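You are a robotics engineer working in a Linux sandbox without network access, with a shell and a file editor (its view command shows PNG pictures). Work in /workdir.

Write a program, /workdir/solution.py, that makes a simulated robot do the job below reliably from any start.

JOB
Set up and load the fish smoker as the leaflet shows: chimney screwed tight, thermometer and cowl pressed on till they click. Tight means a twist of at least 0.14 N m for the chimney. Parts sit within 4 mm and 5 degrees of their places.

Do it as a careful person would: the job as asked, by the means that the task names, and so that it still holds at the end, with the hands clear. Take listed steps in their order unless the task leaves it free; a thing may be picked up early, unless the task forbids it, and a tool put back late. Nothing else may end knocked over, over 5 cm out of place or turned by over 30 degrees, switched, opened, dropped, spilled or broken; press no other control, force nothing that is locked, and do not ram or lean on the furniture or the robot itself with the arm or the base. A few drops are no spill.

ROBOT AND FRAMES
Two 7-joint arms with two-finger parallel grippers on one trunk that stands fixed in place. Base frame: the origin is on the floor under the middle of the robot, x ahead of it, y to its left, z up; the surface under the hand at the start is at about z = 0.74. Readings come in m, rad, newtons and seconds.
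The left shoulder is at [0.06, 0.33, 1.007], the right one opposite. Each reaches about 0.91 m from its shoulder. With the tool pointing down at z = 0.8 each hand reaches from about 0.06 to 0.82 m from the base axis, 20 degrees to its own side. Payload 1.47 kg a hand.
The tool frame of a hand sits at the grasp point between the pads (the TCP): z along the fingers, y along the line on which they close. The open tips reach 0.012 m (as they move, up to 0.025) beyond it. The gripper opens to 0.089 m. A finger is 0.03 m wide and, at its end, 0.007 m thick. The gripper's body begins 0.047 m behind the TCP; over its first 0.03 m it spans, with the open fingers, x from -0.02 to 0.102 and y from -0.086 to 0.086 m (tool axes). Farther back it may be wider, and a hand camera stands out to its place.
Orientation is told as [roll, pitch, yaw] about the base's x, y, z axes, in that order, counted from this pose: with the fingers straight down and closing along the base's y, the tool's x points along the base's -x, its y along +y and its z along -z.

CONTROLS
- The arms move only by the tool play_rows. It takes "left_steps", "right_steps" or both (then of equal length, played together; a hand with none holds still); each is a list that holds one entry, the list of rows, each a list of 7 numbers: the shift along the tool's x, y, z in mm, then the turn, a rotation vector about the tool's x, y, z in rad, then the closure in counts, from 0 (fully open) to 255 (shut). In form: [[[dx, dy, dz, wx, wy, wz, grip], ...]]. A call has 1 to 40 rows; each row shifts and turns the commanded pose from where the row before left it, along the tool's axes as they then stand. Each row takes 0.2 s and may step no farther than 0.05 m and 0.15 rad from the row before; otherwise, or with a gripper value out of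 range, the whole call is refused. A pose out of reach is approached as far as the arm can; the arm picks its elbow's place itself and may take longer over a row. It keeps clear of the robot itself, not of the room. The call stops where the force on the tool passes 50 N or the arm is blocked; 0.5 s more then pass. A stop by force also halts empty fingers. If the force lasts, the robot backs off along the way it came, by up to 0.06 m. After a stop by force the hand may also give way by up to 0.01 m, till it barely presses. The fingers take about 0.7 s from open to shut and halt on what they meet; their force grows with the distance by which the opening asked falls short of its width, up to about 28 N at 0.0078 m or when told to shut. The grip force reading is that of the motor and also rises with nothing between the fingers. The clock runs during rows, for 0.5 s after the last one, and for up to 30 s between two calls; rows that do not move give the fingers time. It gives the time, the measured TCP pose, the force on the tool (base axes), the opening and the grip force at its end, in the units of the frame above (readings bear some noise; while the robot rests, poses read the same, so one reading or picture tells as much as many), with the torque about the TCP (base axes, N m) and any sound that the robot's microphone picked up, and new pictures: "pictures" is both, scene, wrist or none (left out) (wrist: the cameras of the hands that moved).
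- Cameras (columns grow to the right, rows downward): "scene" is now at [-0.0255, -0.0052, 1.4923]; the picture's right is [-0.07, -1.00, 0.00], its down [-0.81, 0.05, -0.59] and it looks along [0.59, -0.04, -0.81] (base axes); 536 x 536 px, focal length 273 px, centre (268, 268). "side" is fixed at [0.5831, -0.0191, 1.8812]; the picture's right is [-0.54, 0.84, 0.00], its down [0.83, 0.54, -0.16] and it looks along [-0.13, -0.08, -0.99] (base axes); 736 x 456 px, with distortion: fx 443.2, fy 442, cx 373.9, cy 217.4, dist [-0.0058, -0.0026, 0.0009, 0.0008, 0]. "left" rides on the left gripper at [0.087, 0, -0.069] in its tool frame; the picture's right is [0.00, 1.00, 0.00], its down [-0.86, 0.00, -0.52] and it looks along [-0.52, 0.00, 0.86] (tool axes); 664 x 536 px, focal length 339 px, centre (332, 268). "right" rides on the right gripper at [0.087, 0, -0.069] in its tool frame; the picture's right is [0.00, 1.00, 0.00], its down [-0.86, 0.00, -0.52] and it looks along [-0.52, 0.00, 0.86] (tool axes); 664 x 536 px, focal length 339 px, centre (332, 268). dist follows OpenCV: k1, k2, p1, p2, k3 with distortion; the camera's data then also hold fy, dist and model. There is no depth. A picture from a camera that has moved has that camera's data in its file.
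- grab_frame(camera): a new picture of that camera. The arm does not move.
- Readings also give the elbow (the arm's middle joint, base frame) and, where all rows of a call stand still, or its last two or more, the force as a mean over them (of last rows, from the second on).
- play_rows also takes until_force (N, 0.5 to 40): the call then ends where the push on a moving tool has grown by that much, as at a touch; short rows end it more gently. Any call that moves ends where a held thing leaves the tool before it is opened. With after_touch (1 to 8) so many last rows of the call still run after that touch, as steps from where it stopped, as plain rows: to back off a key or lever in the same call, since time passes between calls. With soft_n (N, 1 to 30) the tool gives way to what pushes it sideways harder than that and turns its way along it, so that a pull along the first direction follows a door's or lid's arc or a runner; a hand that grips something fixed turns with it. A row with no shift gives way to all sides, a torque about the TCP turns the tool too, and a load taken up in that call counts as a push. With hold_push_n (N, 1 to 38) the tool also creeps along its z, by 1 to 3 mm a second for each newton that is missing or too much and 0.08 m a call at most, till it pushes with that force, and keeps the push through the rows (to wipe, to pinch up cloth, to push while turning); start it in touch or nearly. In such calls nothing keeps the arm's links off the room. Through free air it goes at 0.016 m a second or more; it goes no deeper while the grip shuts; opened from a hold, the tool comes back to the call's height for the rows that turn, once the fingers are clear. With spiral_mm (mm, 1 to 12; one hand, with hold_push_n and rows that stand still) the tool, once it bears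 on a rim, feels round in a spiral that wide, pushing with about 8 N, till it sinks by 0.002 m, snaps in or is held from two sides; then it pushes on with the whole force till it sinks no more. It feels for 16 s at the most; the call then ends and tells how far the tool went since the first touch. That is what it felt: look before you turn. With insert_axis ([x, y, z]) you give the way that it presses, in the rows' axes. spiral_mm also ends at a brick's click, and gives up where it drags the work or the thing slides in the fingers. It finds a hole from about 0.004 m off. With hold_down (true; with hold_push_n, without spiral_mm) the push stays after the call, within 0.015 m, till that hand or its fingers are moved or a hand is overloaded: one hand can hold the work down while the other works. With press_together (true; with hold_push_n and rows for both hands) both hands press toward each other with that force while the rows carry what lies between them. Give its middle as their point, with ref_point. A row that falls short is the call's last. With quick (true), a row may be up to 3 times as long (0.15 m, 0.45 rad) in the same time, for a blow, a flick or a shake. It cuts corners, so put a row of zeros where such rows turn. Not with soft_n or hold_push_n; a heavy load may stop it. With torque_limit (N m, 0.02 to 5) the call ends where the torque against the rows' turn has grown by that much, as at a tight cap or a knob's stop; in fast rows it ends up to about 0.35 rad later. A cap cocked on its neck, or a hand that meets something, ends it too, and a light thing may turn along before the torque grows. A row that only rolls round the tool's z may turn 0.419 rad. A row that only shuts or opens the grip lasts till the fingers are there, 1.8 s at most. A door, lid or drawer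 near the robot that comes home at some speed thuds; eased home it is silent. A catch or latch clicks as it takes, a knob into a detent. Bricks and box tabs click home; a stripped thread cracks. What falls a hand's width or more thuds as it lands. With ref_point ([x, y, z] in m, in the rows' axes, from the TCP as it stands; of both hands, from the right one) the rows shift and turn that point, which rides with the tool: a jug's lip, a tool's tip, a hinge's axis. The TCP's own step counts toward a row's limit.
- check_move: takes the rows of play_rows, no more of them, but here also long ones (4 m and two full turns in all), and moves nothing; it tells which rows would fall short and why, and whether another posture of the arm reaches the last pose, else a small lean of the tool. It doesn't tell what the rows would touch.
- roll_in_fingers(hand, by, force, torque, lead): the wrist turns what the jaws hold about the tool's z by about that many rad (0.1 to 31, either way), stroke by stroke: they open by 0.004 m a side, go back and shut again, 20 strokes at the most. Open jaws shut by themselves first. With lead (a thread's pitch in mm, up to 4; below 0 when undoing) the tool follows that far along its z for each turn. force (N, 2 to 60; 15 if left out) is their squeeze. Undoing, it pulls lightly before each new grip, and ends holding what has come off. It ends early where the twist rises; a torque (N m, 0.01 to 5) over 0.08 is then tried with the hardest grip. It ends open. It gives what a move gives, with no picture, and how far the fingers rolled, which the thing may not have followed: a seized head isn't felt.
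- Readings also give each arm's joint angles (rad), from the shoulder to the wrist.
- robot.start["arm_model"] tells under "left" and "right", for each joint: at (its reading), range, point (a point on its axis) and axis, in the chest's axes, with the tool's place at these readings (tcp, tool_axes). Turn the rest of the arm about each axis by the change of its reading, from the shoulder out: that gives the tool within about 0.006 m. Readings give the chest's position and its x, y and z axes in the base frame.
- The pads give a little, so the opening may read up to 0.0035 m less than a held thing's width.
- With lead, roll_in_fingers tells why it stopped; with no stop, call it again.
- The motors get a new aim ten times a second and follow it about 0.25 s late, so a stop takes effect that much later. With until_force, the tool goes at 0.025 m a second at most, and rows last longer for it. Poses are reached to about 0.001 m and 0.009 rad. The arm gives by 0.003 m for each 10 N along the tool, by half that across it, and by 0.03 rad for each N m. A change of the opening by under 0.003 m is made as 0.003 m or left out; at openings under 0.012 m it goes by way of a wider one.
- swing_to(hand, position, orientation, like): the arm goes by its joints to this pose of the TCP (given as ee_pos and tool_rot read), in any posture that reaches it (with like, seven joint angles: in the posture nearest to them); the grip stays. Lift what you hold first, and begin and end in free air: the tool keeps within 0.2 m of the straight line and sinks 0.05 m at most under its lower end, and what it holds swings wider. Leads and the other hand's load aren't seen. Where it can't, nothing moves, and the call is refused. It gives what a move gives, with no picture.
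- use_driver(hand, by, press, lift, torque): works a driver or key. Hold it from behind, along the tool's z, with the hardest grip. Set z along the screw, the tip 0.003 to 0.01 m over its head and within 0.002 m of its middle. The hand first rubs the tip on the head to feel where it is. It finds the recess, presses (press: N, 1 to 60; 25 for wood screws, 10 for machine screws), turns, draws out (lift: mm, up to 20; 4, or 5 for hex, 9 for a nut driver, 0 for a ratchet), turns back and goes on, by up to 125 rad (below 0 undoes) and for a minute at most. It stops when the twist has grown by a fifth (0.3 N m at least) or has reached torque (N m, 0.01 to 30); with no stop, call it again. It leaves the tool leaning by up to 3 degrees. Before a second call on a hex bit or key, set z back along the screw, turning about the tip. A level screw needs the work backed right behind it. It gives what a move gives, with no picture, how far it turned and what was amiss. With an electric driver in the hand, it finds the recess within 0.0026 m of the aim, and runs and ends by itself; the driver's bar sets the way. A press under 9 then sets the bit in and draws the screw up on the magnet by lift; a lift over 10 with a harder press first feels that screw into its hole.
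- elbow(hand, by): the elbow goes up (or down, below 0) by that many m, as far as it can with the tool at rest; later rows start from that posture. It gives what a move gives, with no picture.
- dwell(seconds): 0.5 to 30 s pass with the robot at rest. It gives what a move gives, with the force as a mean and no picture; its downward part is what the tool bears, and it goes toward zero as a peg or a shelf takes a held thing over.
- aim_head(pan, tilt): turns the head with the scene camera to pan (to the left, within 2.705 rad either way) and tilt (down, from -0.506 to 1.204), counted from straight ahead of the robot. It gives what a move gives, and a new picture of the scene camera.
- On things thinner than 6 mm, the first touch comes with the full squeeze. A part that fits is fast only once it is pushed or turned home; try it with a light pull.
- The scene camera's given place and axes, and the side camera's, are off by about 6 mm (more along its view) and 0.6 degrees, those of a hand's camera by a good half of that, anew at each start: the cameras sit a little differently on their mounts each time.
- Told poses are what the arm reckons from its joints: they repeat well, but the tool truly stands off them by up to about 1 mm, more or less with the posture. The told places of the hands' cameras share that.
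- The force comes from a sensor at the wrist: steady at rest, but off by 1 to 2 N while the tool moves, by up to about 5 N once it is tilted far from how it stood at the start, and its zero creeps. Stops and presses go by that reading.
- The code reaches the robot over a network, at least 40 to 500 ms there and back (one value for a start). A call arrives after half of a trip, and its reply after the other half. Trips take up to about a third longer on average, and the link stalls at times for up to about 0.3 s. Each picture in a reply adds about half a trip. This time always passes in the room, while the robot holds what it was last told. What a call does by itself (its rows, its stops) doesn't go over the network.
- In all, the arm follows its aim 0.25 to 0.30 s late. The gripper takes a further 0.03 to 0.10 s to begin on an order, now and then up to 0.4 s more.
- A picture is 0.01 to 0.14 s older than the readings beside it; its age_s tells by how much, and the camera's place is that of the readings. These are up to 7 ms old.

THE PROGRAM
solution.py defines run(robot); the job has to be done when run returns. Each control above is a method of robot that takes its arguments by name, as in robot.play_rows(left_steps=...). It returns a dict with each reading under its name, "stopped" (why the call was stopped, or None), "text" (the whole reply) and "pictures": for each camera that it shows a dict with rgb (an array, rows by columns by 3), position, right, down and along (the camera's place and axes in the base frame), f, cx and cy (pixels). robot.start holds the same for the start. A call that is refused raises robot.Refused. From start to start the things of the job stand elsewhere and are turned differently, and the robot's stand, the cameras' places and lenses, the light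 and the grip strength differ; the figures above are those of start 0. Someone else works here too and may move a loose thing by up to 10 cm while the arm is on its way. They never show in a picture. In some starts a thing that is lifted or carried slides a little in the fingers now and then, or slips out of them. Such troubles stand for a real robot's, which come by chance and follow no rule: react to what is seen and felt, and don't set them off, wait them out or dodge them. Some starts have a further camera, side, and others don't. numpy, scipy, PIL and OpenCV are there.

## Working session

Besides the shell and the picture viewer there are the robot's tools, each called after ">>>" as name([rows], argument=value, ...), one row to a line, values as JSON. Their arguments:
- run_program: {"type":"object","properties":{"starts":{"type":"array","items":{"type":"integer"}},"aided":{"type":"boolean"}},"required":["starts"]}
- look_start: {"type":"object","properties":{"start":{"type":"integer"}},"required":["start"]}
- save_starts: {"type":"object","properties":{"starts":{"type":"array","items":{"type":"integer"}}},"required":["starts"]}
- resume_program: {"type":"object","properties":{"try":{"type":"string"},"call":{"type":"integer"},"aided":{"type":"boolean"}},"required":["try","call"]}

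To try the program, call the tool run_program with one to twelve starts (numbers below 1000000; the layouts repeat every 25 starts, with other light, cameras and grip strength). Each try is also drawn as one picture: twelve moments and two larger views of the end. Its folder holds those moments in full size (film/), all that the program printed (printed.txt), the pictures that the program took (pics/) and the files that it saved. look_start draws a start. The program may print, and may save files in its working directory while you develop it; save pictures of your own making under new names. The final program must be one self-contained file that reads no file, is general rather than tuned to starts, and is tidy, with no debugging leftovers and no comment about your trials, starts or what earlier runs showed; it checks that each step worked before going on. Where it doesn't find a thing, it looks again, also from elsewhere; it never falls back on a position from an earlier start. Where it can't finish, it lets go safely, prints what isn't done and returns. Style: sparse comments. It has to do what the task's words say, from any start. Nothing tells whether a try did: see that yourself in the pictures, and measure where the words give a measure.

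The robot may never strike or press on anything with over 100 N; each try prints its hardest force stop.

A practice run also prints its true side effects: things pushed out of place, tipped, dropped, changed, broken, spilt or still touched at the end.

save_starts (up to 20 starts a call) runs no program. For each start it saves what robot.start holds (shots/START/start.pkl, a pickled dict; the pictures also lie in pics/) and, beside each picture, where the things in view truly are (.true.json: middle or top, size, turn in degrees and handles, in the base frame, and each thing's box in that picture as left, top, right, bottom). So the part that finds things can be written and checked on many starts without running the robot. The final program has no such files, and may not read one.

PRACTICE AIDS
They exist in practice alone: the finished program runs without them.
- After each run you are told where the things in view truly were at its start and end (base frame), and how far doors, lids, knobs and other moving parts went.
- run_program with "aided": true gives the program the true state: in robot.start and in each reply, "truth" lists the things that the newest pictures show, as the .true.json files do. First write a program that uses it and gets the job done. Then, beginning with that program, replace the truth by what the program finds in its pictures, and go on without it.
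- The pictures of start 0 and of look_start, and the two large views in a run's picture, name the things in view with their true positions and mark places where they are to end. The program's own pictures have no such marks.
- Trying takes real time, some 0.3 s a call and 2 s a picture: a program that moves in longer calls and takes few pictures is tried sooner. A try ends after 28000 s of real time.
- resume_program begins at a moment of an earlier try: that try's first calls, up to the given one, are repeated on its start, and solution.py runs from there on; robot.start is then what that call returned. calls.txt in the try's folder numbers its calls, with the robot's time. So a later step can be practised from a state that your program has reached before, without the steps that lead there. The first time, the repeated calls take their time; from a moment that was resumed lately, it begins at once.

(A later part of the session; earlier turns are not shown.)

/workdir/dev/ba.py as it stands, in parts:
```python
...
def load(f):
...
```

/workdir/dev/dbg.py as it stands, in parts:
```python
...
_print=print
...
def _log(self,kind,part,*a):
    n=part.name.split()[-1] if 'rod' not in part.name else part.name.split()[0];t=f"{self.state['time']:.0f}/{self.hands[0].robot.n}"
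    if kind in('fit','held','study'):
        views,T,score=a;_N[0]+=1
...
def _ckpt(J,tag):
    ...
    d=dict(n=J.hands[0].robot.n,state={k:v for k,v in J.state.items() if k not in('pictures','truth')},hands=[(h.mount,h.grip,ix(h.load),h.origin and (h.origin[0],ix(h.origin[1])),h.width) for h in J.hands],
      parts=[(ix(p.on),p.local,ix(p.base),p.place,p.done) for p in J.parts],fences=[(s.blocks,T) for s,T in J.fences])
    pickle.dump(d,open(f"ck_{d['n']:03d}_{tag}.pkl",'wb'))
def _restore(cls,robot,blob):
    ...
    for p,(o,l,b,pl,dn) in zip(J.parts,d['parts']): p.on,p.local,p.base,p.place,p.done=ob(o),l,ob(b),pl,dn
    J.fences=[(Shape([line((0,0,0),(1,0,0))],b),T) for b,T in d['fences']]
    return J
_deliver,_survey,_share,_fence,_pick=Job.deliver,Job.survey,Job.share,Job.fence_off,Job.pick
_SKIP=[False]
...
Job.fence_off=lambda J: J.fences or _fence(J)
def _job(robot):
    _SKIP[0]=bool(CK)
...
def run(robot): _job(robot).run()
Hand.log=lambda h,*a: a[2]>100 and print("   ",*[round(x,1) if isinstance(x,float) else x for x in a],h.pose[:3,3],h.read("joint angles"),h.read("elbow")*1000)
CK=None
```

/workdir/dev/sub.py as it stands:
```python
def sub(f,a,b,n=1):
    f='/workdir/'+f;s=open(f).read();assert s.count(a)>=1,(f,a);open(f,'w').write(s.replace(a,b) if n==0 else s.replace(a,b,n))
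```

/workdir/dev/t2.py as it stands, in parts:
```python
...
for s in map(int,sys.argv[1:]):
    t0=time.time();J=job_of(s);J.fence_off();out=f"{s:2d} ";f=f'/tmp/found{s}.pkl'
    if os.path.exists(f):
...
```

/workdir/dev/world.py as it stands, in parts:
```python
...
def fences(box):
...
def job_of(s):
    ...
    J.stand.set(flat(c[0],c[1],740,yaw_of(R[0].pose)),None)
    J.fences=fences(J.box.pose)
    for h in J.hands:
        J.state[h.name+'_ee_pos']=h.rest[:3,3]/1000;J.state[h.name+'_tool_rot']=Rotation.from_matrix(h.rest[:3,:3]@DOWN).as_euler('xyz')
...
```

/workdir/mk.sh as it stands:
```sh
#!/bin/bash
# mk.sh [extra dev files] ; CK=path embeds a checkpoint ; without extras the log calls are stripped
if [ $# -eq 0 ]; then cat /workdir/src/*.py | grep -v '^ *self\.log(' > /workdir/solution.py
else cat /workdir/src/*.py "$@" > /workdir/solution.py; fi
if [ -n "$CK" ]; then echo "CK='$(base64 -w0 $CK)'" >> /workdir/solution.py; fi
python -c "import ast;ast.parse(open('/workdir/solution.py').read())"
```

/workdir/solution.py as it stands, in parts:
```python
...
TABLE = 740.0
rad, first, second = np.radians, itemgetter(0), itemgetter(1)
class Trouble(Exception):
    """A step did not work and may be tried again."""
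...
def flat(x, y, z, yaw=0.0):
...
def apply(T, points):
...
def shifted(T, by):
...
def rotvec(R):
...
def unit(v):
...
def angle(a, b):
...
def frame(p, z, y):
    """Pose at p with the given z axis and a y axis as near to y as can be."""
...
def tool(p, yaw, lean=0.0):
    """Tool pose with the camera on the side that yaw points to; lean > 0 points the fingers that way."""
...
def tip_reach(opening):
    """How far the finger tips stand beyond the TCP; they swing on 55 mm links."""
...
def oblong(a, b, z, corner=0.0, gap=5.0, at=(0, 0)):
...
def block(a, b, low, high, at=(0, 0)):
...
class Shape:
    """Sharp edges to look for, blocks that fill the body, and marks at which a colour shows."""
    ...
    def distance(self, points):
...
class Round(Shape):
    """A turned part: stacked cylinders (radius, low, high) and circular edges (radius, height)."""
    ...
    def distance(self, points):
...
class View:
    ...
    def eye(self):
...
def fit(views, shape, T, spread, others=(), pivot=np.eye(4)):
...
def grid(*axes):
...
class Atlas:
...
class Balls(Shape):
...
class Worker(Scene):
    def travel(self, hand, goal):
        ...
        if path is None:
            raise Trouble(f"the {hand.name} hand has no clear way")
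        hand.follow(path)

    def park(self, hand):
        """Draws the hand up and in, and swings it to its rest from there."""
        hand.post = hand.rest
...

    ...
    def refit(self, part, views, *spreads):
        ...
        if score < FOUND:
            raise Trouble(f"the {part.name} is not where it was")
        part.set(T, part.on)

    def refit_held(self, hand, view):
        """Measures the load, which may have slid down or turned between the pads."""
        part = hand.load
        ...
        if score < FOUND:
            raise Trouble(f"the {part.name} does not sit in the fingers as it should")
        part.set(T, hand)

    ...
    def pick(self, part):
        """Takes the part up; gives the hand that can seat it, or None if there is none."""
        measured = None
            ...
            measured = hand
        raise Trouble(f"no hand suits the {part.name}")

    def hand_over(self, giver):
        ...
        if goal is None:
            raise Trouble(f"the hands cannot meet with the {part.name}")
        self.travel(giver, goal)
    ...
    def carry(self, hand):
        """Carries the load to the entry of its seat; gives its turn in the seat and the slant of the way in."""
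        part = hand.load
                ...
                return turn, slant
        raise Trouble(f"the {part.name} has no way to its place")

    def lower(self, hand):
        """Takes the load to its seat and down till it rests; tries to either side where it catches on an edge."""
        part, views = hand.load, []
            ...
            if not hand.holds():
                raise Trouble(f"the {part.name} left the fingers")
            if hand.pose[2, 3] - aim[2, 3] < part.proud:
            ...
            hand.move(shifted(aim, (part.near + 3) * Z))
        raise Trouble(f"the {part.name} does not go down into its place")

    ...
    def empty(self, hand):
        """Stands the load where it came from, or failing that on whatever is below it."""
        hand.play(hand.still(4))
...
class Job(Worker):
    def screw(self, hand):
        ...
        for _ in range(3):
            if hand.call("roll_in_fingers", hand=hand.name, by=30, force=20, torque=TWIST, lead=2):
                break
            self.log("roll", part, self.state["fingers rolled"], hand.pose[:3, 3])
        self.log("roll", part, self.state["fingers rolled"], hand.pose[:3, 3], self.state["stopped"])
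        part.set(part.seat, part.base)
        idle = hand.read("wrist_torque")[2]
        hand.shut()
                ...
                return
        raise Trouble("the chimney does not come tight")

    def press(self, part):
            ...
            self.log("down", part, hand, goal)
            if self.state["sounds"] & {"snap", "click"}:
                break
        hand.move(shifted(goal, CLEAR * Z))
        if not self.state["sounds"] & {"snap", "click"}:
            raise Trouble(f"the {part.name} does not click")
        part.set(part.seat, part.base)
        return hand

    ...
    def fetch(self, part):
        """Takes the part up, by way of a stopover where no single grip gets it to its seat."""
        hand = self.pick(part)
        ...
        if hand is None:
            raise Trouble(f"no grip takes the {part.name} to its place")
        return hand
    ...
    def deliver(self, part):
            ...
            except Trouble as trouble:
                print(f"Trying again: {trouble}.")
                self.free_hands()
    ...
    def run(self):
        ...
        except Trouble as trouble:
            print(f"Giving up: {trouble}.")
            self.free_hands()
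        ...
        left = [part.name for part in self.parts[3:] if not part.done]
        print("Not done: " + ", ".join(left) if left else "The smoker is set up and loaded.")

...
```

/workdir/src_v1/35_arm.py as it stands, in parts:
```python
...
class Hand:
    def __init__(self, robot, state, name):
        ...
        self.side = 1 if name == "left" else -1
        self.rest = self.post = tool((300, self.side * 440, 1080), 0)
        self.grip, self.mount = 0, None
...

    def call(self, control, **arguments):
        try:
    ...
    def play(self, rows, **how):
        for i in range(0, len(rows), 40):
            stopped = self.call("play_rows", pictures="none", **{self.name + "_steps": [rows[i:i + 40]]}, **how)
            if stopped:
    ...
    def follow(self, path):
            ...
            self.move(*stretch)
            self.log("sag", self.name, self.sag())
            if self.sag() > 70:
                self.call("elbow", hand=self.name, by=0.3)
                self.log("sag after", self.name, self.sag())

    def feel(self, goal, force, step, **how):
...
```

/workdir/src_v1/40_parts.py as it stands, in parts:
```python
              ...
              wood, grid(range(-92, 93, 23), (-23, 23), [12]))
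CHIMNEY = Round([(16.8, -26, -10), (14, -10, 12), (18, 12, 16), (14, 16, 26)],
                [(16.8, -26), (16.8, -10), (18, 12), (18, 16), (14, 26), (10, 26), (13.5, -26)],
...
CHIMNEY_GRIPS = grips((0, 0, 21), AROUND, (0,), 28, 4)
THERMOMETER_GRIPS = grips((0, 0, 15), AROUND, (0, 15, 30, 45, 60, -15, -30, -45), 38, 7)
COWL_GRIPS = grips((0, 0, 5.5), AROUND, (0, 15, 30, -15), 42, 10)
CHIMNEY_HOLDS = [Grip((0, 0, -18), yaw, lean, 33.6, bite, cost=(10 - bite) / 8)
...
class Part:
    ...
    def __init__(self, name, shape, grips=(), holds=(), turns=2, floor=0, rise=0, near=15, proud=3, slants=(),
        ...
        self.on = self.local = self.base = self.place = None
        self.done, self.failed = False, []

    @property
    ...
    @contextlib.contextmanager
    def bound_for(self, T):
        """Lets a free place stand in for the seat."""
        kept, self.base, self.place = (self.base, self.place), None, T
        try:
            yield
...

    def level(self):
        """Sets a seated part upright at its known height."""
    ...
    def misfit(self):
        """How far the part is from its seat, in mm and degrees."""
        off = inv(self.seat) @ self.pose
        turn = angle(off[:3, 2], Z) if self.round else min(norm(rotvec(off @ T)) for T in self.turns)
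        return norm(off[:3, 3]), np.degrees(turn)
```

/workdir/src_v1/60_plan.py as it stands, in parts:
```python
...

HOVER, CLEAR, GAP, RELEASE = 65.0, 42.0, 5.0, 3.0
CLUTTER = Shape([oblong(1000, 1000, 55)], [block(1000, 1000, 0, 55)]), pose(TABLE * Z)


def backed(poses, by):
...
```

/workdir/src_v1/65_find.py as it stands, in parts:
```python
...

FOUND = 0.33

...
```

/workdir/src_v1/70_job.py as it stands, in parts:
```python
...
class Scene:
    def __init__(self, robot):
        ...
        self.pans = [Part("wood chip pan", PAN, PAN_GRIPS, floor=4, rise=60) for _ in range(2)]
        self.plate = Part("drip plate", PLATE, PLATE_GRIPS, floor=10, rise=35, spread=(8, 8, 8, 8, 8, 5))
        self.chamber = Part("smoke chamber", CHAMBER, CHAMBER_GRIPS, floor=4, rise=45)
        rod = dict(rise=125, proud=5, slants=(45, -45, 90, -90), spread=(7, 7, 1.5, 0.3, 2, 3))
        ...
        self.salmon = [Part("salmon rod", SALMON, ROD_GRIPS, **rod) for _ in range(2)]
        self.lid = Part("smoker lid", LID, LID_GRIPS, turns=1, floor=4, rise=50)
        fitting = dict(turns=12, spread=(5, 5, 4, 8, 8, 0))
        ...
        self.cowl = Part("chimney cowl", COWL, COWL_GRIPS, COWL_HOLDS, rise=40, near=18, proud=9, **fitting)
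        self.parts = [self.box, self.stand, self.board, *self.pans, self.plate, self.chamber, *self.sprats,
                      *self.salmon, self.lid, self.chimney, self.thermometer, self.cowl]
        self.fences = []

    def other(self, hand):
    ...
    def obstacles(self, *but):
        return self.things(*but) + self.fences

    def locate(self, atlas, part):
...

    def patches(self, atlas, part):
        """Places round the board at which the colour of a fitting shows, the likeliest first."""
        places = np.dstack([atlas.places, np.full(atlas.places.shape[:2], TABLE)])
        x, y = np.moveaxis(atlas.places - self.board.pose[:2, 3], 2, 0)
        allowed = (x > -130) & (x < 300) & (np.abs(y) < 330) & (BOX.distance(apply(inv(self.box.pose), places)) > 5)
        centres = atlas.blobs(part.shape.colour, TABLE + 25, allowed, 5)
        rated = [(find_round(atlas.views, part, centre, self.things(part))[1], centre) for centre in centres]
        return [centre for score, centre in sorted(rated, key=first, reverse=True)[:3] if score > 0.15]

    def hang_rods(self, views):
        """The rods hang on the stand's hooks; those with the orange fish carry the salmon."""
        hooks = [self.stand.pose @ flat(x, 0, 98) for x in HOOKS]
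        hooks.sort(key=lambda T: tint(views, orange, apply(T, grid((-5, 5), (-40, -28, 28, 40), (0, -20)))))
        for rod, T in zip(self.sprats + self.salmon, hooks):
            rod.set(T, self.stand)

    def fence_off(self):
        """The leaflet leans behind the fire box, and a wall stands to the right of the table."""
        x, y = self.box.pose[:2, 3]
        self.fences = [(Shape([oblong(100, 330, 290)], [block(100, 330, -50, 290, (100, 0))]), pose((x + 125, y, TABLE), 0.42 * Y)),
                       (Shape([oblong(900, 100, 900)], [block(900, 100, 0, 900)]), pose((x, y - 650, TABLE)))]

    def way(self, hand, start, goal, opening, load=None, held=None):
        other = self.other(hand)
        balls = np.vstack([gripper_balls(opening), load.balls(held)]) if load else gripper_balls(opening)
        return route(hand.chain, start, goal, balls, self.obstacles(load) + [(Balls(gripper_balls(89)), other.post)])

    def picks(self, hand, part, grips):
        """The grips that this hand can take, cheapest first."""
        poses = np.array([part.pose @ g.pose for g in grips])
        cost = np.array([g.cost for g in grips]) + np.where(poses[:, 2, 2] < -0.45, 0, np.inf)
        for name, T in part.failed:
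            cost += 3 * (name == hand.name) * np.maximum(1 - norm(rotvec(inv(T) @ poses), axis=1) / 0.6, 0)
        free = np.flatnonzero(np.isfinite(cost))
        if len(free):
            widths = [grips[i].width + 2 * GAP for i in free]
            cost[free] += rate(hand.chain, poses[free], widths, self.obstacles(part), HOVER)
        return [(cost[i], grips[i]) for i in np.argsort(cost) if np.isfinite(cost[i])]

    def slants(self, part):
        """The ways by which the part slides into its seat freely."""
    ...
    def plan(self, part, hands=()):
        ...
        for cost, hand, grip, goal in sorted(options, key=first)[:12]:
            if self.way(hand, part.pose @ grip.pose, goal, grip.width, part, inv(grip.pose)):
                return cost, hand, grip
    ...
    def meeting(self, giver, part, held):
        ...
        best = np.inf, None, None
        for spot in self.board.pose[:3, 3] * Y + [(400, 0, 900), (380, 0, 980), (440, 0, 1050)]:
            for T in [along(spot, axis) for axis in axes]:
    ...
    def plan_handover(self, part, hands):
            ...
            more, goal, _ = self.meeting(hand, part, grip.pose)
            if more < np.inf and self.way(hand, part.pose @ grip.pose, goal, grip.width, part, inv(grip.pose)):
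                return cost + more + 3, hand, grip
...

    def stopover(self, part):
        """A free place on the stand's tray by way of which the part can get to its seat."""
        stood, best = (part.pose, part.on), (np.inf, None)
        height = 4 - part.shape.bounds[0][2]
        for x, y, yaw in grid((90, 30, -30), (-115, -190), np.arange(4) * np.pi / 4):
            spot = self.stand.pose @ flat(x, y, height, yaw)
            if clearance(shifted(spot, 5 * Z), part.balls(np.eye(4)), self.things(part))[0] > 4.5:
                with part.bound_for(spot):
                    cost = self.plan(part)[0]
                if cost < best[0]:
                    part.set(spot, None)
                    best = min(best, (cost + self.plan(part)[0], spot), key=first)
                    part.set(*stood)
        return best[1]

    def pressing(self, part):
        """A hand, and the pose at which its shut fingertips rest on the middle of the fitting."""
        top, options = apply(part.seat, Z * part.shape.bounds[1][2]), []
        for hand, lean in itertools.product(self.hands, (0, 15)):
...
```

```bash
cd /workdir && cat > /tmp/ed1.py <<'EOF'
exec(open('/workdir/dev/sub.py').read())
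# arm
sub('src/35_arm.py','self.rest = self.post = tool(','self.rest = tool(')
sub('src/35_arm.py','''            self.log("sag", self.name, self.sag())
''','')
sub('src/35_arm.py','''                self.log("sag after", self.name, self.sag())
''','')
# parts
sub('src/40_parts.py','''THERMOMETER_GRIPS = grips((0, 0, 15), AROUND, (0, 15, 30, 45, 60, -15, -30, -45), 38, 7)
''','''# Leaning forward puts the camera over the dial, from where the stem's slant hardly shows.
THERMOMETER_GRIPS = (grips((0, 0, 15), AROUND, (0, -15, -30, -45), 38, 7)
                     + grips((0, 0, 15), AROUND, (15, 30, 45, 60), 38, 7, cost=4))
''')
sub('src/40_parts.py','''        self.done, self.failed = False, []
''','''        self.done, self.setbacks, self.failed = False, 0, []
''')
sub('src/40_parts.py','''    def bound_for(self, T):
        """Lets a free place stand in for the seat."""
        kept, self.base, self.place = (self.base, self.place), None, T
''','''    def bound_for(self, place, base):
        """Lets a free place stand in for the seat."""
        kept, self.base, self.place = (self.base, self.place), base, place
''')
sub('src/40_parts.py','''        """How far the part is from its seat, in mm and degrees."""
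        off = inv(self.seat) @ self.pose
        turn = angle(off[:3, 2], Z) if self.round else min(norm(rotvec(off @ T)) for T in self.turns)
        return norm(off[:3, 3]), np.degrees(turn)
''','''        """How far the part is beside its seat, how far its highest corner is raised, and how far it is turned."""
        off = inv(self.seat) @ self.pose
        raised = apply(off, [(*at, 0) for at in corners(*self.shape.bounds[1][:2])])[:, 2].max()
        return norm(off[:2, 3]), raised, np.degrees(min(norm(rotvec(off @ T)) for T in self.turns))
''')
sub('src/65_find.py','FOUND = 0.33','FOUND, SEEN = 0.33, 0.28')

# scene
J='src/70_job.py'
sub(J,'floor=10, rise=35, spread','floor=10, rise=35, proud=6, spread')
sub(J,'CHAMBER_GRIPS, floor=4, rise=45)','CHAMBER_GRIPS, floor=4, rise=45, proud=6)')
sub(J,'turns=1, floor=4, rise=50)','turns=1, floor=4, rise=50, proud=6)')
sub(J,'''        self.parts = [self.box, self.stand, self.board, *self.pans, self.plate, self.chamber, *self.sprats,
                      *self.salmon, self.lid, self.chimney, self.thermometer, self.cowl]
        self.fences = []
''','''        self.rods, self.fittings = self.sprats + self.salmon, [self.chimney, self.thermometer, self.cowl]
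        self.large = [self.box, self.stand, self.board, *self.pans, self.plate, self.chamber, self.lid]
        self.parts = self.large + self.rods + self.fittings
''')
sub(J,'''        return self.things(*but) + self.fences
''','''        """The things, the leaflet that leans behind the fire box, and the wall to the right of the table."""
        if self.box.local is None:
            return self.things(*but)
        x, y = self.box.pose[:2, 3]
        return self.things(*but) + [(LEAFLET, pose((x + 125, y, TABLE), 0.42 * Y)), (WALL, pose((x, y - 650, TABLE)))]
''')
sub('src/40_parts.py','''CHIMNEY = Round(''','''LEAFLET = Shape([oblong(100, 330, 290)], [block(100, 330, -50, 290, (100, 0))])
WALL = Shape([oblong(900, 100, 900)], [block(900, 100, 0, 900)])
CHIMNEY = Round(''')
s=open(J).read()
a=s.index('    def patches(self');b=s.index('    def picks(self')
s=s[:a]+'''    def patches(self, atlas, part):
        """Places on the table at which the colour of a fitting shows, the likeliest first."""
        places = np.dstack([atlas.places, np.full(atlas.places.shape[:2], TABLE + 8)])
        x, y = np.moveaxis(atlas.places - self.box.pose[:2, 3], 2, 0)
        allowed = (x > -300) & (x < 135) & (np.abs(y) < 340)
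        for shape, T in self.things(part, self.board, self.stand, *self.rods, *self.fittings):
            allowed[allowed] = shape.distance(apply(inv(T), places[allowed])) > 4
        known = [] if part.local is None else [part.pose[:3, 3]]
        rated = [(find_round(atlas.views, part, centre, self.things(part))[1], centre)
                 for centre in atlas.blobs(part.shape.colour, TABLE + 25, allowed, 5) if all(norm(centre - k) > 25 for k in known)]
        return [pose(p) for p in known + [p for score, p in sorted(rated, key=first, reverse=True)[:3] if score > 0.15]]

    def perches(self, atlas, part):
        """Places on the rails of the stand and of the chamber at which a rod seems to hang, the likeliest first."""
        seeds = [base.pose @ flat(x, 0, z) for base, levels in ((self.stand, (98, 108)), (self.chamber, (103, 114)))
                 for x in range(-120, 121, 15) for z in levels]
        fits = [fit(atlas.views, part.shape, T, (8, 8, 3, 1, 5, 8), self.things(part)) for T in seeds]
        if part.local is not None:
            fits = [(T, score + 0.15 * np.exp(-norm(T[:2, 3] - part.pose[:2, 3]) / 30)) for T, score in fits]
        taken, found = [rod.pose for rod in self.rods if rod is not part and rod.local is not None], []
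        for T, _ in sorted(fits, key=second, reverse=True):
            if all(norm(T[:2, 3] - U[:2, 3]) > 10 for U in taken + found):
                found.append(T)
        return found[:3]

    def hang_rods(self, views):
        """The rods hang on the stand's hooks; those with the orange fish carry the salmon."""
        hooks = [self.stand.pose @ flat(x, 0, 98) for x in HOOKS]
        hooks.sort(key=lambda T: tint(views, orange, apply(T, grid((-5, 5), (-40, -28, 28, 40), (0, -20)))))
        for rod, T in zip(self.rods, hooks):
            rod.set(T, self.stand)

    def way(self, hand, goal):
        """A clear path from where the hand is, with its load, or None."""
        balls = np.vstack([gripper_balls(hand.opening)] + ([hand.load.balls(hand.load.local)] if hand.load else []))
        return route(hand.chain, hand.pose, goal, balls, self.obstacles(hand.load) + [(OPEN_HAND, self.other(hand).pose)])

    def passable(self, hand, part, grip, goal):
        """Whether the hand could carry the part to the goal with this grip while the other one rests."""
        balls = np.vstack([gripper_balls(grip.width), part.balls(inv(grip.pose))])
        things = self.obstacles(part) + [(OPEN_HAND, self.other(hand).rest)]
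        return route(hand.chain, part.pose @ grip.pose, goal, balls, things) is not None

'''+s[b:]
open(J,'w').write(s)
sub('src/60_plan.py','''pose(TABLE * Z)
''','''pose(TABLE * Z)
OPEN_HAND = Balls(gripper_balls(89))
''')
sub(J,'''        for name, T in part.failed:
            cost += 3 * (name == hand.name) * np.maximum(1 - norm(rotvec(inv(T) @ poses), axis=1) / 0.6, 0)
''','''        for T in part.failed:
            alike = (poses[:, :3, 1] @ T[:3, 1]) ** 8 + np.maximum(1 - norm(rotvec(inv(T) @ poses), axis=1) / 0.6, 0)
            cost += 2 * alike * (norm(poses[:, :3, 3] - T[:3, 3], axis=1) < 25)
''')
sub(J,'if self.way(hand, part.pose @ grip.pose, goal, grip.width, part, inv(grip.pose)):','if self.passable(hand, part, grip, goal):')
sub(J,'and self.way(hand, part.pose @ grip.pose, goal, grip.width, part, inv(grip.pose)):','and self.passable(hand, part, grip, goal):')
sub(J,'self.board.pose[:3, 3] * Y + [','self.box.pose[:3, 3] * Y + [')
s=open(J).read()
a=s.index('    def stopover(self');b=s.index('    def pressing(self')
s=s[:a]+'''    def stopover(self, part):
        """A free place and its base, by way of which the part can get to its seat: another slot, or the stand's tray."""
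        height = 4 - part.shape.bounds[0][2]
        spots = [(flat(x, 0, 103), self.chamber) for x in SLOTS] if part in self.rods else [
            (self.stand.pose @ flat(x, y, height, yaw), None) for x, y, yaw in grid((90, 30, -30), (-115, -190), rad((0, 45, 90, 135)))]
        stood, best = (part.pose, part.on), (np.inf, None)
        for spot in spots:
            with part.bound_for(*spot):
                T = part.seat
                free = clearance(part.above(5), part.balls(np.eye(4)), self.things(part))[0] > 2.5
                cost = self.plan(part)[0] if free else np.inf
            if cost < best[0]:
                part.set(T, None)
                best = min(best, (cost + self.plan(part)[0], spot), key=first)
                part.set(*stood)
        return best[1]

'''+s[b:]
open(J,'w').write(s)
EOF
python /tmp/ed1.py && cat > src/80_work.py <<'EOF'


# ---------------------------------------------------------------- looking, picking and placing

SEATED = (4, 4, 1, 0.3, 0.3, 2)
NUDGES = [(0, 0, 0), (0, 0, 0), (0, 2, 0), (0, -2, 0), (2, 0, 0), (-2, 0, 0)]
TILTS = [(0, 0, 6), (0, 0, -6), (0, 0, 12), (0, 0, -12)]


class Worker(Scene):
    def travel(self, hand, goal):
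        path = self.way(hand, goal)
        if path is None:
            raise Trouble(f"the {hand.name} hand has no clear way")
        hand.follow(path)

    def park(self, hand):
        """Draws the hand up and in, and swings it to its rest from there."""
        if norm(hand.pose - hand.rest) < 5 and not hand.twisted():
            return
        wrist = (backed(hand.pose, 250)[:3, 3] - hand.chain.shoulder) * [1, 1, 0]
        inward = -unit(wrist) * max(0, norm(wrist) - 440)
        if norm((hand.pose - self.other(hand).pose)[:2, 3]) < 200:
            inward = inward + 130 * hand.side * Y
        high = shifted(hand.pose, inward + Z * max(0, 1070 - hand.pose[2, 3]))
        try:
            self.travel(hand, high)
        except Trouble:
            hand.play(hand.rows([shifted(backed(hand.pose, 20), 30 * Z), high], 20), until_force=10)
        hand.swing(hand.rest)

    def use(self, hand):
        self.park(self.other(hand))
        if hand.twisted():
            self.park(hand)

    def tour(self, hand, stops):
        views = []
        for T in stops:
            if norm(hand.pose - T) > 1:
                self.travel(hand, T)
            views.append(hand.look())
        return views

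    def overview(self, shift):
        views = []
        for hand, (outer, inner) in zip(self.hands, ((280, 20), (-450, -170))):
            self.park(self.other(hand))
            self.park(hand)
            hand.open(89)
            shots = []
            for x, y, z, lean in ((500, outer, 1150, 30), (500, inner, 1150, 30), (430, inner, 1050, 25)):
                self.travel(hand, tool(np.add((x, y, z), shift), 0, rad(lean)))
                shots.append(hand.picture())
            if hand.mount is None:
                hand.mount = find_mount([hand.robot.start["pictures"][hand.name], *map(first, shots)])
            views += [hand.view(*shot) for shot in shots]
        return views

    def survey(self, *sought):
        """Looks over the table, again and from elsewhere till the parts sought have shown."""
        top = [part for part in (self.plate, self.chamber, self.lid) if part.done][-1:] or [self.box]
        unseen = top + [part for part in self.large[1:] if not part.done]
        for shift in ((0, 0, 0), (-50, 50, 20), (40, 30, -25)):
            with contextlib.suppress(Trouble):
                atlas = Atlas(self.overview(shift))
                unseen = [part for part in unseen if not self.locate(atlas, part)]
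                if self.box.local is None or self.stand.local is None:
                    continue
                if all(rod.local is None for rod in self.rods):
                    self.hang_rods(atlas.views)
                sought = [part for part in sought if (part in unseen if part in self.large else not self.seek(atlas, part))]
                if not sought:
                    return

    def seek(self, atlas, part):
        """Goes up close to the places where a small part may be till it is sure how the part lies."""
        guesses = self.patches(atlas, part) if part.round else self.perches(atlas, part)
        best, part.local = (None, FOUND), None
        for T in guesses:
            with contextlib.suppress(Trouble):
                hand, poses = self.viewpoints(T[:3, 3])
                self.use(hand)
                views = self.tour(hand, poses)
                found = (find_round(views, part, T[:3, 3], self.things()) if part.round
                         else fit(views, part.shape, T, (6, 6, 5, 4, 5, 6), self.things()))
                self.log("study", part, views, *found)
                best = max(best, found, key=second)
                if best[1] > 0.48:
                    if part.round and self.board.local is not None:
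                        with contextlib.suppress(Trouble):
                            self.refit(self.board, views, (4, 4, 0.5, 0.2, 0.2, 1.5))
                    break
        part.set(best[0], None)
        return part.local is not None

    def refit(self, part, views, *spreads):
        T, score = best_fit(views, part.shape, part.pose, spreads, self.things(part, *[h.load for h in self.hands]))
        self.log("fit", part, views, T, score)
        if score < SEEN:
            raise Trouble(f"the {part.name} is not where it was")
        part.set(T, part.on)

    def refit_base(self, part, views):
        """Measures what takes the part; the lid hides the chamber, which is measured beforehand."""
        if part.base and part is not self.lid:
            part.base.level()
            self.refit(part.base, views, SEATED)

    def refit_held(self, hand, view):
        """Measures the load, which may have slid down or turned between the pads."""
        part = hand.load
        pads, spreads = hand.pads(), [(0.1, 0.05, 7, 0.3, 0.5, 0.3), (5, 0.15, 8, 0.3, 8, 0.4)]
        if part.round:
            pads, spreads = hand.pose, [(2, 0.2, 2, 2, 4, 2), (5, 0.2, 7, 4, 12, 4)]
        elif part is self.chamber:
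            spreads = [(0.1, 0.05, 1.5, 4, 0.5, 0.3), (5, 0.15, 8, 4, 8, 0.4)]
        T, score = best_fit([view], part.shape, part.pose, spreads, self.things(part), inv(part.pose) @ pads)
        self.log("held", part, [view], T, score)
        if score < SEEN:
            raise Trouble(f"the {part.name} does not sit in the fingers as it should")
        part.set(T, hand)

    def sight(self, hand, stop):
        """Views from the stop and from a pose beside it, whichever is nearer first."""
        asides = np.array([shifted(stop @ pose(v), 15 * Z) for v in (40 * Y, -40 * Y, -40 * X, 40 * X)])
        cost = rate(hand.chain, asides, [hand.opening] * 4, self.obstacles(), 0, 6)
        stops = [asides[cost.argmin()]] * int(cost.min() < np.inf) + [stop]
        return self.tour(hand, stops[::-1] if norm(hand.pose - stop) < 5 else stops)

    def glance(self, hand, part, grip):
        """Comes close to the grip; gives the part's pose as it shows from there, and how well that fits."""
        other = self.other(hand)
        self.travel(hand, backed(part.pose @ grip.pose, HOVER))
        hand.move(backed(part.pose @ grip.pose, APPROACH))
        view, hiding = hand.look(), self.things(part) + [(Balls(gripper_balls(other.opening)), other.pose)]
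        found = fit([view], part.shape, part.pose, (3, 3, 2, 2, 2, 0), hiding)
        self.log("glance", part, [view], *found)
        return found

    def grasp(self, hand, part, grip):
        goal = part.pose @ grip.pose
        hand.move(backed(goal, APPROACH))
        if hand.feel(goal, 6, 4) < max(2.5, grip.bite - 4):
            if self.state["stopped"]:
                hand.move(backed(hand.pose, 1.5))
            short = (inv(hand.pose) @ goal)[2, 3]
            hand.shut()
            self.log("grip", part, hand, short)
            if max(grip.width - 4.5, 1.5) < hand.opening < grip.width + 2.5:
                hand.load, hand.origin, hand.width = part, (part.pose, part.on), hand.opening
                part.set(hand.pose @ pose(short * Z) @ inv(grip.pose), hand)
                return
            hand.open(grip.width + 2 * GAP)
        part.failed.append(goal)
        hand.move(backed(goal, HOVER))
        raise Trouble(f"the fingers did not get round the {part.name}")

    def let_go(self, hand, on):
        part = hand.load
        if part.on is hand:
            part.set(part.pose, on)
        hand.open(hand.width + 2 * RELEASE + 2)
        hand.load = None
        hand.move(backed(hand.pose, CLEAR))

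    def pick(self, part):
        """Takes the part up; gives the hand that can seat it, or None if there is none."""
        measured = None
        for _ in range(4):
            cost, hand, grip = self.choose(part, self.hands)
            if measured not in (None, hand):
                _, hand, grip = min((cost + 3, hand, grip), self.choose(part, [measured]), key=first)
            if hand is None:
                return None
            self.use(hand)
            hand.open(grip.width + 2 * GAP)
            if measured is hand:
                if self.glance(hand, part, grip)[1] < SEEN:
                    hand.move(backed(hand.pose, HOVER - APPROACH))
                    raise Trouble(f"the {part.name} has moved")
                self.grasp(hand, part, grip)
                return self.hand_over(hand) if grip in part.holds else hand
            if part is self.lid and part.base and part.misfit()[0] > 50:
                self.chamber.level()
                self.refit(self.chamber, self.sight(hand, backed(part.seat @ grip.pose, HOVER)), SEATED)
            self.refit(part, self.sight(hand, backed(part.pose @ grip.pose, HOVER)), part.spread)
            measured = hand
        raise Trouble(f"no hand suits the {part.name}")

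    def hand_over(self, giver):
        part, taker = giver.load, self.other(giver)
        _, goal, grip = self.meeting(giver, part, inv(part.local))
        if goal is None:
            raise Trouble(f"the hands cannot meet with the {part.name}")
        self.travel(giver, goal)
        self.refit_held(giver, giver.look())
        taker.open(grip.width + 2 * GAP)
        T, score = self.glance(taker, part, grip)
        if score > FOUND:
            part.set(T, giver)
        self.grasp(taker, part, grip)
        taker.origin = pose(giver.origin[0][:3, 3] + 10 * Z), None
        self.let_go(giver, None)
        self.park(giver)
        return taker

    def measure(self, hand, views):
        views.append(hand.look())
        self.refit_held(hand, views[-1])
        self.refit_base(hand.load, views)

    def carry(self, hand):
        """Carries the load to the entry of its seat; gives its turn in the seat and the slant of the way in."""
        part = hand.load
        for _, _, turn, slant in self.puts(hand, part, [Held(hand)]):
            path = self.way(hand, part.above(part.rise, slant) @ turn @ inv(part.local))
            if path:
                hand.follow(path)
                return turn, slant
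        raise Trouble(f"the {part.name} has no way to its place")

    def enter(self, hand, turn, slant):
        """Takes the load from the entry to just above its seat."""
        part = hand.load
        entry, near = [T @ turn @ inv(part.local) for T in (part.above(part.rise, slant), part.above(part.near))]
        hand.move(entry)
        if hand.feel(near, 10, 5) > 6:
            hand.move(entry)
            raise Trouble(f"the {part.name} catches on its way in")

    def wiggle(self, hand, aim):
        """Circles and twists the load lightly on its rim, so that it sinks in."""
        seat, turns = hand.load.seat, np.linspace(0, 2 * np.pi, 30)
        sizes = np.sqrt(np.abs(np.sin(turns / 2)))
        steps = [flat(2.5 * s * np.sin(3 * a), 2.5 * s * np.cos(3 * a), -1.5, rad(1.2) * s * np.sin(2 * a)) for a, s in zip(turns, sizes)]
        hand.play(hand.rows([seat @ step @ inv(seat) @ aim for step in steps]) + hand.still(2))

    def lower(self, hand):
        """Takes the load to its seat and down till it rests; tries to either side where it catches on an edge."""
        part, views = hand.load, []
        turn, slant = self.carry(hand)
        self.measure(hand, views)
        self.enter(hand, turn, slant)
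        for x, y, tilt in NUDGES + TILTS * (part is self.thermometer):
            self.measure(hand, views)
            aim, views = part.seat @ turn @ inv(part.local), []
            pads = aim @ inv(hand.pose) @ hand.pads()
            aim = pads @ pose((x, y, 0), rad(tilt) * Y) @ inv(pads) @ aim
            hand.move(shifted(aim, (part.near - 2) * Z))
            hand.feel(shifted(aim, -6 * Z), 10 if part.round else 6, 1.2)
            self.log("down", part, hand, aim)
            for _ in range(3 * (part is self.lid)):
                if hand.holds() and hand.pose[2, 3] - aim[2, 3] > 1.1:
                    self.wiggle(hand, aim)
                    self.log("down", part, hand, aim)
            if not hand.holds():
                raise Trouble(f"the {part.name} left the fingers")
            if hand.pose[2, 3] - aim[2, 3] < part.proud:
                return
            hand.move(shifted(aim, (part.near + 3) * Z))
        raise Trouble(f"the {part.name} does not go down into its place")

    def put_back(self, hand):
        """Stands the load where it came from, or failing that on whatever is below it."""
        part, (T, on) = hand.load, hand.origin
        try:
            with part.bound_for(T, None):
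                turn, slant = self.carry(hand)
                self.enter(hand, turn, slant)
                hand.feel(part.above(-20) @ turn @ inv(part.local), 6, 1.5)
        except Trouble:
            if hand.holds():
                hand.feel(shifted(hand.pose, -350 * Z), 6, 4)
        if hand.holds():
            part.set(part.pose, on)

    def empty(self, hand):
        """Frees the hand. A load that has slipped out is first looked for at the nearer end of its way."""
        part = hand.load
        hand.play(hand.still(4))
        if hand.holds():
            with contextlib.suppress(Trouble):
                self.park(self.other(hand))
            self.put_back(hand)
        if not hand.holds():
            part.set(*min(hand.origin, (part.seat, part.base), key=lambda end: norm((end[0] - part.pose)[:2, 3])))
        self.let_go(hand, None)
EOF
cat > src/90_run.py <<'EOF'


# ---------------------------------------------------------------- the job

TWIST = 0.21
CLICKS = {"snap", "click"}


class Job(Worker):
    def tighten(self, hand):
        """Turns on in small steps; tells whether the wrist has come to bear the twist."""
        idle = hand.read("wrist_torque")[2]
        hand.shut()
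        for _ in range(45):
            hand.play([[0, 0, 0, 0, 0, 0.015, hand.grip]] + hand.still(2))
            self.log("twist", hand.load, round(hand.read("wrist_torque")[2] - idle, 2))
            if hand.read("wrist_torque")[2] - idle > TWIST - 0.02:
                return hand.holds()
        return False

    def screw(self, hand):
        """Runs the chimney down its thread; if it binds early or does not come tight, it is taken out again."""
        rolled = 0
        for _ in range(3):
            stopped = hand.call("roll_in_fingers", hand=hand.name, by=20, force=20, torque=TWIST, lead=2)
            rolled += abs(self.state["fingers rolled"])
            self.log("roll", hand.load, rolled, hand.pose[:3, 3], stopped)
            if stopped:
                break
        if rolled < 3 * np.pi or not self.tighten(hand):
            for _ in range(2):
                if hand.call("roll_in_fingers", hand=hand.name, by=-20, force=20, lead=-2):
                    break
            hand.shut()
            raise Trouble("the chimney does not come tight")

    def press(self, part):
        """Presses on the fitting with the shut fingertips till it clicks."""
        hand, goal = self.pressing(part)
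        self.use(hand)
        hand.shut()
        self.travel(hand, shifted(goal, 28 * Z))
        for force in (30, 38):
            hand.feel(shifted(goal, -40 * Z), force, 1.5, soft_n=3)
            self.log("down", part, hand, goal)
            if self.state["sounds"] & CLICKS:
                break
        hand.move(shifted(goal, CLEAR * Z))

    def check(self, hand, part):
        views = self.sight(hand, hand.pose)
        part.level()
        with contextlib.suppress(Trouble):
            self.refit_base(part, views)
        self.refit(part, views, (3, 3, 1, 1, 1, 2), (5, 5, 10, 6, 6, 4))
        aside, raised, turned = part.misfit()
        self.log("misfit", part, part.misfit())
        if aside > 3.5 or raised > 4 or turned > 4.5:
            raise Trouble(f"the {part.name} sits {aside:.1f} mm aside, {raised:.1f} mm high and {turned:.1f} degrees off")

    def fetch(self, part):
        """Takes the part up, by way of a stopover where no single grip gets it to its seat."""
        hand = self.pick(part)
        spot = None if hand else self.stopover(part)
        if spot:
            with part.bound_for(*spot):
                hand = self.pick(part)
                if hand:
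                    self.lower(hand)
                    self.let_go(hand, part.base)
            hand = self.pick(part)
        if hand is None:
            raise Trouble(f"no grip takes the {part.name} to its place")
        return hand

    def seat(self, part):
        hand = self.fetch(part)
        self.state["sounds"] = set()
        self.lower(hand)
        if part is self.chimney:
            self.screw(hand)
            part.set(part.seat, part.base)
            part.done = True
        try:
            self.let_go(hand, part.base)
            if not part.round:
                self.check(hand, part)
                part.done = True
            elif not part.done:
                self.press(part)
        finally:
            if part.round and self.state["sounds"] & CLICKS:
                part.set(part.seat, part.base)
                part.done = True
        if not part.done:
            raise Trouble(f"the {part.name} does not click")

    def free_hands(self):
        for hand in self.hands:
            if hand.load:
                with contextlib.suppress(Trouble):
                    self.empty(hand)

    def find(self, *parts):
        self.survey(*parts)
        for part in parts:
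            if part.local is None:
                raise Trouble(f"the {part.name} is nowhere to be seen")

    def fit_in(self, parts, base, places):
        """Seats the parts one by one; one that keeps failing waits for the others."""
        unknown = [part for part in (base, self.stand, *parts) if part.local is None]
        if unknown:
            self.find(*unknown)
        queue = self.share(parts, base, places)
        while queue:
            part = queue[0]
            try:
                if part.setbacks:
                    self.find(part)
                self.seat(part)
            except Trouble as trouble:
                part.setbacks += 1
                if part.setbacks == 6:
                    raise
                print(f"Trying again: {trouble}.")
                self.free_hands()
                if part.setbacks % 2 == 0:
                    queue.append(queue.pop(0))
            queue = [part for part in queue if not part.done]

    def assemble(self):
        self.survey(*self.large, *self.fittings)
        self.fit_in(self.pans, self.box, [flat(x, 0, 9.5) for x in (31, -31)])
        self.fit_in([self.plate], self.box, [flat(0, 0, 38)])
        self.fit_in([self.chamber], self.box, [flat(0, 0, 45)])
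        self.fit_in(self.sprats, self.chamber, [flat(SLOTS[i], 0, 103) for i in (0, 2, 3, 5)])
        self.fit_in(self.salmon, self.chamber, [flat(SLOTS[i], 0, 103) for i in (1, 4)])
        collar_left = self.chamber.pose[:2, 0] @ (0.3, 1) > 0
        self.fit_in([self.lid], self.chamber, [flat(0, 0, 130, np.pi * collar_left)])
        self.survey(*self.fittings)
        self.fit_in([self.chimney], self.lid, [flat(*COLLAR, 35)])
        self.fit_in([self.thermometer], self.lid, [flat(*PORT, 13)])
        self.fit_in([self.cowl], self.chimney, [flat(0, 0, 30.5)])

    def run(self):
        try:
            self.assemble()
        except Exception as trouble:
            print(f"Giving up: {trouble}.")
            self.free_hands()
        for hand in self.hands[::-1]:
            with contextlib.suppress(Trouble):
                self.park(hand)
        left = [part.name for part in self.parts if part.grips and not part.done]
        print("Not done: " + ", ".join(left) if left else "The smoker is set up and loaded.")


def run(robot):
    Job(robot).run()
EOF
cat > /tmp/ed2.py <<'EOF'
exec(open('/workdir/dev/sub.py').read())
sub('src/60_plan.py','HOVER, CLEAR, GAP, RELEASE = 65.0, 42.0, 5.0, 3.0','HOVER, APPROACH, CLEAR, GAP, RELEASE = 65.0, 35.0, 42.0, 5.0, 3.0')
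sub('src/35_arm.py','''    def call(self, control''','''    def pads(self):
        """An upright frame between the finger tips, with y along the line on which they close."""
        return frame(apply(self.pose, Z * (tip_reach(self.opening) - 8)), Z, self.pose[:3, 1])

    def call(self, control''')
sub('src/80_work.py','''        self.travel(hand, backed(part.pose @ grip.pose, HOVER))
        hand.move(backed(part.pose @ grip.pose, APPROACH))
''','''        self.travel(hand, backed(part.pose @ grip.pose, HOVER))
        hand.move(backed(part.pose @ grip.pose, APPROACH))
''')
EOF
python /tmp/ed2.py; ./mk.sh; python -m pyflakes solution.py 2>&1 | head
```

```text
python3.13: No module named pyflakes
```

```bash
cd /workdir && cat > /tmp/ed3.py <<'EOF'
exec(open('/workdir/dev/sub.py').read())
R='src/90_run.py'
s=open(R).read()
a=s.index('    def seat(self');b=s.index('    def free_hands')
s=s[:a]+'''    def seat(self, part):
        hand = self.fetch(part)
        self.state["sounds"] = set()
        self.lower(hand)
        if part is self.chimney:
            self.screw(hand)
        self.let_go(hand, part.base)
        if not part.round:
            self.check(hand, part)
        elif not part.done:
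            self.press(part)

'''+s[b:]
open(R,'w').write(s)
sub(R,'''            raise Trouble("the chimney does not come tight")
''','''            raise Trouble("the chimney does not come tight")
        self.chimney.fasten()
''')
sub(R,'''            if self.state["sounds"] & CLICKS:
                break
        hand.move(shifted(goal, CLEAR * Z))
''','''            if self.state["sounds"] & {"snap", "click"}:
                part.fasten()
                break
        hand.move(shifted(goal, CLEAR * Z))
        if not part.done:
            raise Trouble(f"the {part.name} does not click")
''')
sub(R,'''CLICKS = {"snap", "click"}
''','')
sub(R,'''degrees off")
''','''degrees off")
        part.done = True
''')
sub('src/40_parts.py','''    def level(self):''','''    def fasten(self):
        self.on, self.local, self.done = self.base, self.place, True

    def level(self):''')
D='dev/dbg.py'
sub(D,"kind in('fit','held','study')","kind in('fit','held','study','glance')")
sub(D,",fences=[(s.blocks,T) for s,T in J.fences])",")")
sub(D,'''    J.fences=[(Shape([line((0,0,0),(1,0,0))],b),T) for b,T in d['fences']]
''','')
s=open(D).read()
a=s.index('_deliver,_survey');b=s.index('def _job(')
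s=s[:a]+'''_seat,_survey,_share,_pick=Job.seat,Job.survey,Job.share,Job.pick
_SKIP=[False]
def _d(J,p):
    if p.done: return
    _SKIP[0]=False;_seat(J,p);_ckpt(J,p.name.replace(' ','_'))
def _s(J,*a):
    if _SKIP[0] and not (len(a)==3 and not J.chimney.done and 'lid' in CKNAME): return
    _survey(J,*a);_ckpt(J,'survey')
def _p(J,p):
    for h in J.hands:
        if h.load is p: return h
    return _pick(J,p)
Job.seat,Job.survey,Job.pick=_d,_s,_p
Job.share=lambda J,P,b,pl: P if len(P)>1 and P[0].base else _share(J,P,b,pl)
_giveup=Job.assemble
def _a(J):
    try: _giveup(J)
    except Trouble: raise
    except Exception: print(traceback.format_exc());_print(traceback.format_exc());raise
Job.assemble=_a
'''+s[b:]
s=s[:s.index('Hand.log=')]+"CK=None;CKNAME=''\n"
open(D,'w').write(s)
sub('mk.sh','''echo "CK='$(base64 -w0 $CK)'"''','''echo "CKNAME='$CK';CK='$(base64 -w0 $CK)'"''')
sub('dev/world.py',"    J.fences=fences(J.box.pose)\n","")
sub('dev/t2.py',"J.fence_off();","")
EOF
python /tmp/ed3.py && ./mk.sh dev/dbg.py && cd dev && nproc && free -g | head -2 && (for l in "0 1 2 3 4 5" "6 7 8 9 10 11" "12 13 14 15 16 17" "18 19 20 21 22 23 24"; do OMP_NUM_THREADS=1 python t2.py $l > /tmp/t2_${l%% *}.txt 2>&1 & done; wait; cat /tmp/t2_{0,6,12,18}.txt)
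```

```text
2
               total        used        free      shared  buff/cache   available
Mem:               3           0           3           0           0           3
 0 |pa r1|pa r1|pl l2|ch r0|sp r1|sp l1|sp l1|sp l1|sa l1|sa r1|li r1|ch l7H v3|th l6H v3 pr0|co l1 v3 pr0 32
 1 |pa r1|pa r1|pl r1|ch r0|sp NONE(relay)|sp r1|sp r1|sp r1|sa r3|sa r1|li r0|ch l4H v3|th r4 v3 pr15|co r1 v3 pr0 66
 2 |pa l1|pa r1|pl r1|ch r0|sp l2|sp r1|sp r1|sp r1|sa r1|sa r1|li r0|ch l5H v3|th l7H v3 pr0|co r2 v3 pr0 31
 3 |pa r1|pa r1|pl r1|ch r0|sp r2|sp l2|sp r2|sp r1|sa r1|sa r1|li r0|ch l4H v3|th r1 v3 pr0|co r1 v3 pr0 35
 4 |pa l2|pa r1|pl l1|ch r0|sp l1|sp l1|sp l1|sp l1|sa l1|sa l1|li r1|ch l4H v3|th l1 v3 pl0|co r1 v3 pr0 24
 5 |pa r1|pa r1|pl l1|ch r0|sp l2|sp l1|sp l1|sp l1|sa l1|sa l1|li r1|ch l4H v3|th r2 v3 pl0|co r2 v3 pr0 11
 6 |pa r1|pa r1|pl r1|ch r0|sp r1|sp r1|sp l1|sp l1|sa l1|sa r1|li r1|ch l6H v3|th l6H v3 pr0|co l1 v3 pr0 40
 7 |pa r1|pa r1|pl r1|ch r0|sp l3|sp r3|sp l2|sp l1|sa r2|sa r1|li r1|ch r1 v3|th l2 v3 pr15|co r1 v3 pr0 29
 8 |pa r1|pa r1|pl l1|ch r0|sp l3|sp l1|sp l1|sp l1|sa l2|sa l1|li r0|ch l4H v3|th r1 v3 pr0|co r1 v3 pr0 28
 9 |pa l1|pa r1|pl l1|ch r0|sp l2|sp l1|sp l1|sp l1|sa l2|sa r1|li r0|ch l5H v3|th l6H v3 pr0|co r1 v3 pr0 30
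10 |pa r1|pa r1|pl r1|ch r0|sp l1|sp l1|sp l1|sp l0|sa l1|sa l1|li r1|ch r1 v3|th r1 v3 pr0|co l1 v3 pr0 26
11 |pa r1|pa r1|pl r1|ch r0|sp r1|sp l1|sp l1|sp l1|sa r1|sa r1|li r1|ch r1 v3|th r1 v3 pr0|co l1 v3 pr0 29
12 |pa r1|pa r1|pl r1|ch r0|sp r1|sp l1|sp l1|sp l0|sa r1|sa l1|li r1|ch NONE v3|th r3 v3 pr0|co l1 v3 pr0 35
13 |pa r1|pa r1|pl l1|ch r0|sp l2|sp l1|sp l1|sp l1|sa l1|sa l1|li r1|ch l4H v3|th l12 v3 pl0|co r1 v3 pr0 26
14 |pa r1|pa r1|pl r1|ch r0|sp r2|sp l2|sp r2|sp l1|sa r2|sa r1|li r0|ch l4H v3|th l6H v3 pr0|co r1 v3 pr0 33
15 |pa l1|pa r1|pl l1|ch r0|sp r3|sp l2|sp l2|sp l1|sa l3|sa r1|li r0|ch r0 v3|th r1 v3 pr0|co r1 v3 pr0 30
16 |pa r1|pa r1|pl r1|ch r0|sp r2|sp l2|sp r1|sp r1|sa r2|sa r1|li r0|ch l5H v3|th r1 v3 pr0|co r2 v3 pr0 36
17 |pa r1|pa r1|pl r1|ch r0|sp r2|sp r2|sp l2|sp l1|sa r1|sa r1|li r0|ch r0 v3|th l6H v3 pr0|co r1 v3 pr0 33
18 |pa r1|pa r1|pl r1|ch r0|sp l3|sp r3|sp l2|sp r2|sa r1|sa r1|li r1|ch l5H v3|th l8H v3 pr0|co r1 v3 pr0 36
19 |pa r1|pa r1|pl r1|ch r0|sp l4|sp r2|sp l1|sp r1|sa l2|sa r1|li r1|ch l4H v3|th r2 v3 pr15|co r1 v3 pr0 33
20 |pa r1|pa r1|pl l1|ch r0|sp l2|sp l1|sp l1|sp l1|sa r2|sa l1|li r0|ch l4H v3|th r1 v3 pr0|co l2 v3 pr0 27
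21 |pa l2|pa r1|pl l2|ch r0|sp r1|sp r1|sp r1|sp l1|sa r1|sa r1|li r1|ch l5H v3|th l4 v3 pr0|co l1 v3 pr0 29
22 |pa r1|pa r1|pl l3|ch r0|sp l2|sp l1|sp l1|sp l1|sa r2|sa l1|li r0|ch l5H v3|th r6H v3 pl0|co r1 v3 pr0 26
23 |pa r1|pa r1|pl r1|ch r0|sp r1|sp l0|sp l1|sp l0|sa r1|sa l1|li r2|ch l8H v3|th l6H v3 pr0|co l1 v3 pr0 31
24 |pa r1|pa NONE(relay)|pl l1|ch r0|sp l1|sp l1|sp l1|sp l0|sa l1|sa l1|li r1|ch r0 v3|th l15 v3 pl0|co r1 v3 pr0 18
```

```bash
cd /workdir/dev && cat > t3.py <<'EOF'
from world import *
Scene.log=lambda *a:None
s=int(sys.argv[1]);J=job_of(s);f=f'/tmp/found{s}.pkl'
print(os.path.exists(f))
if os.path.exists(f):
    for p,T in zip(J.parts,pickle.load(open(f,'rb'))):
        print(p.name,None if T is None else T[:3,3],None if p.local is None else p.pose[:3,3])
EOF
python t3.py 12
```

```text
True
fire box [559.15 -89.36 740.11] [558. -89. 740.]
rod stand [605.39 156.57 739.53] [603.67 155.5  740.  ]
board [ 374.59 -132.97  737.65] None
wood chip pan [480.74  74.29 743.91] [410. 101. 744.]
wood chip pan [411.92 100.99 744.2 ] [480.  74. 744.]
drip plate [396.44 220.96 749.51] [395. 223. 752.]
smoke chamber [ 576.87 -437.75  742.65] [ 576. -438.  744.]
smoker lid [603.86 259.51 837.05] [ 404. -432.  744.]
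sprat rod [604.34 218.52 837.24] [602. 258. 838.]
sprat rod [604.82 177.52 837.44] [603. 217. 838.]
sprat rod [605.3  136.52 837.63] [603. 176. 838.]
sprat rod [605.78  95.53 837.82] [604. 135. 838.]
salmon rod [606.26  54.53 838.01] [605.  94. 838.]
salmon rod [ 404.81 -430.72  743.34] [605.  53. 838.]
chimney [ 390.58 -161.    768.22] [ 390. -161.  769.]
thermometer [351.   -55.47 780.51] [349. -35. 757.]
chimney cowl [ 379.11 -222.12  765.71] [ 378. -223.  766.]
```

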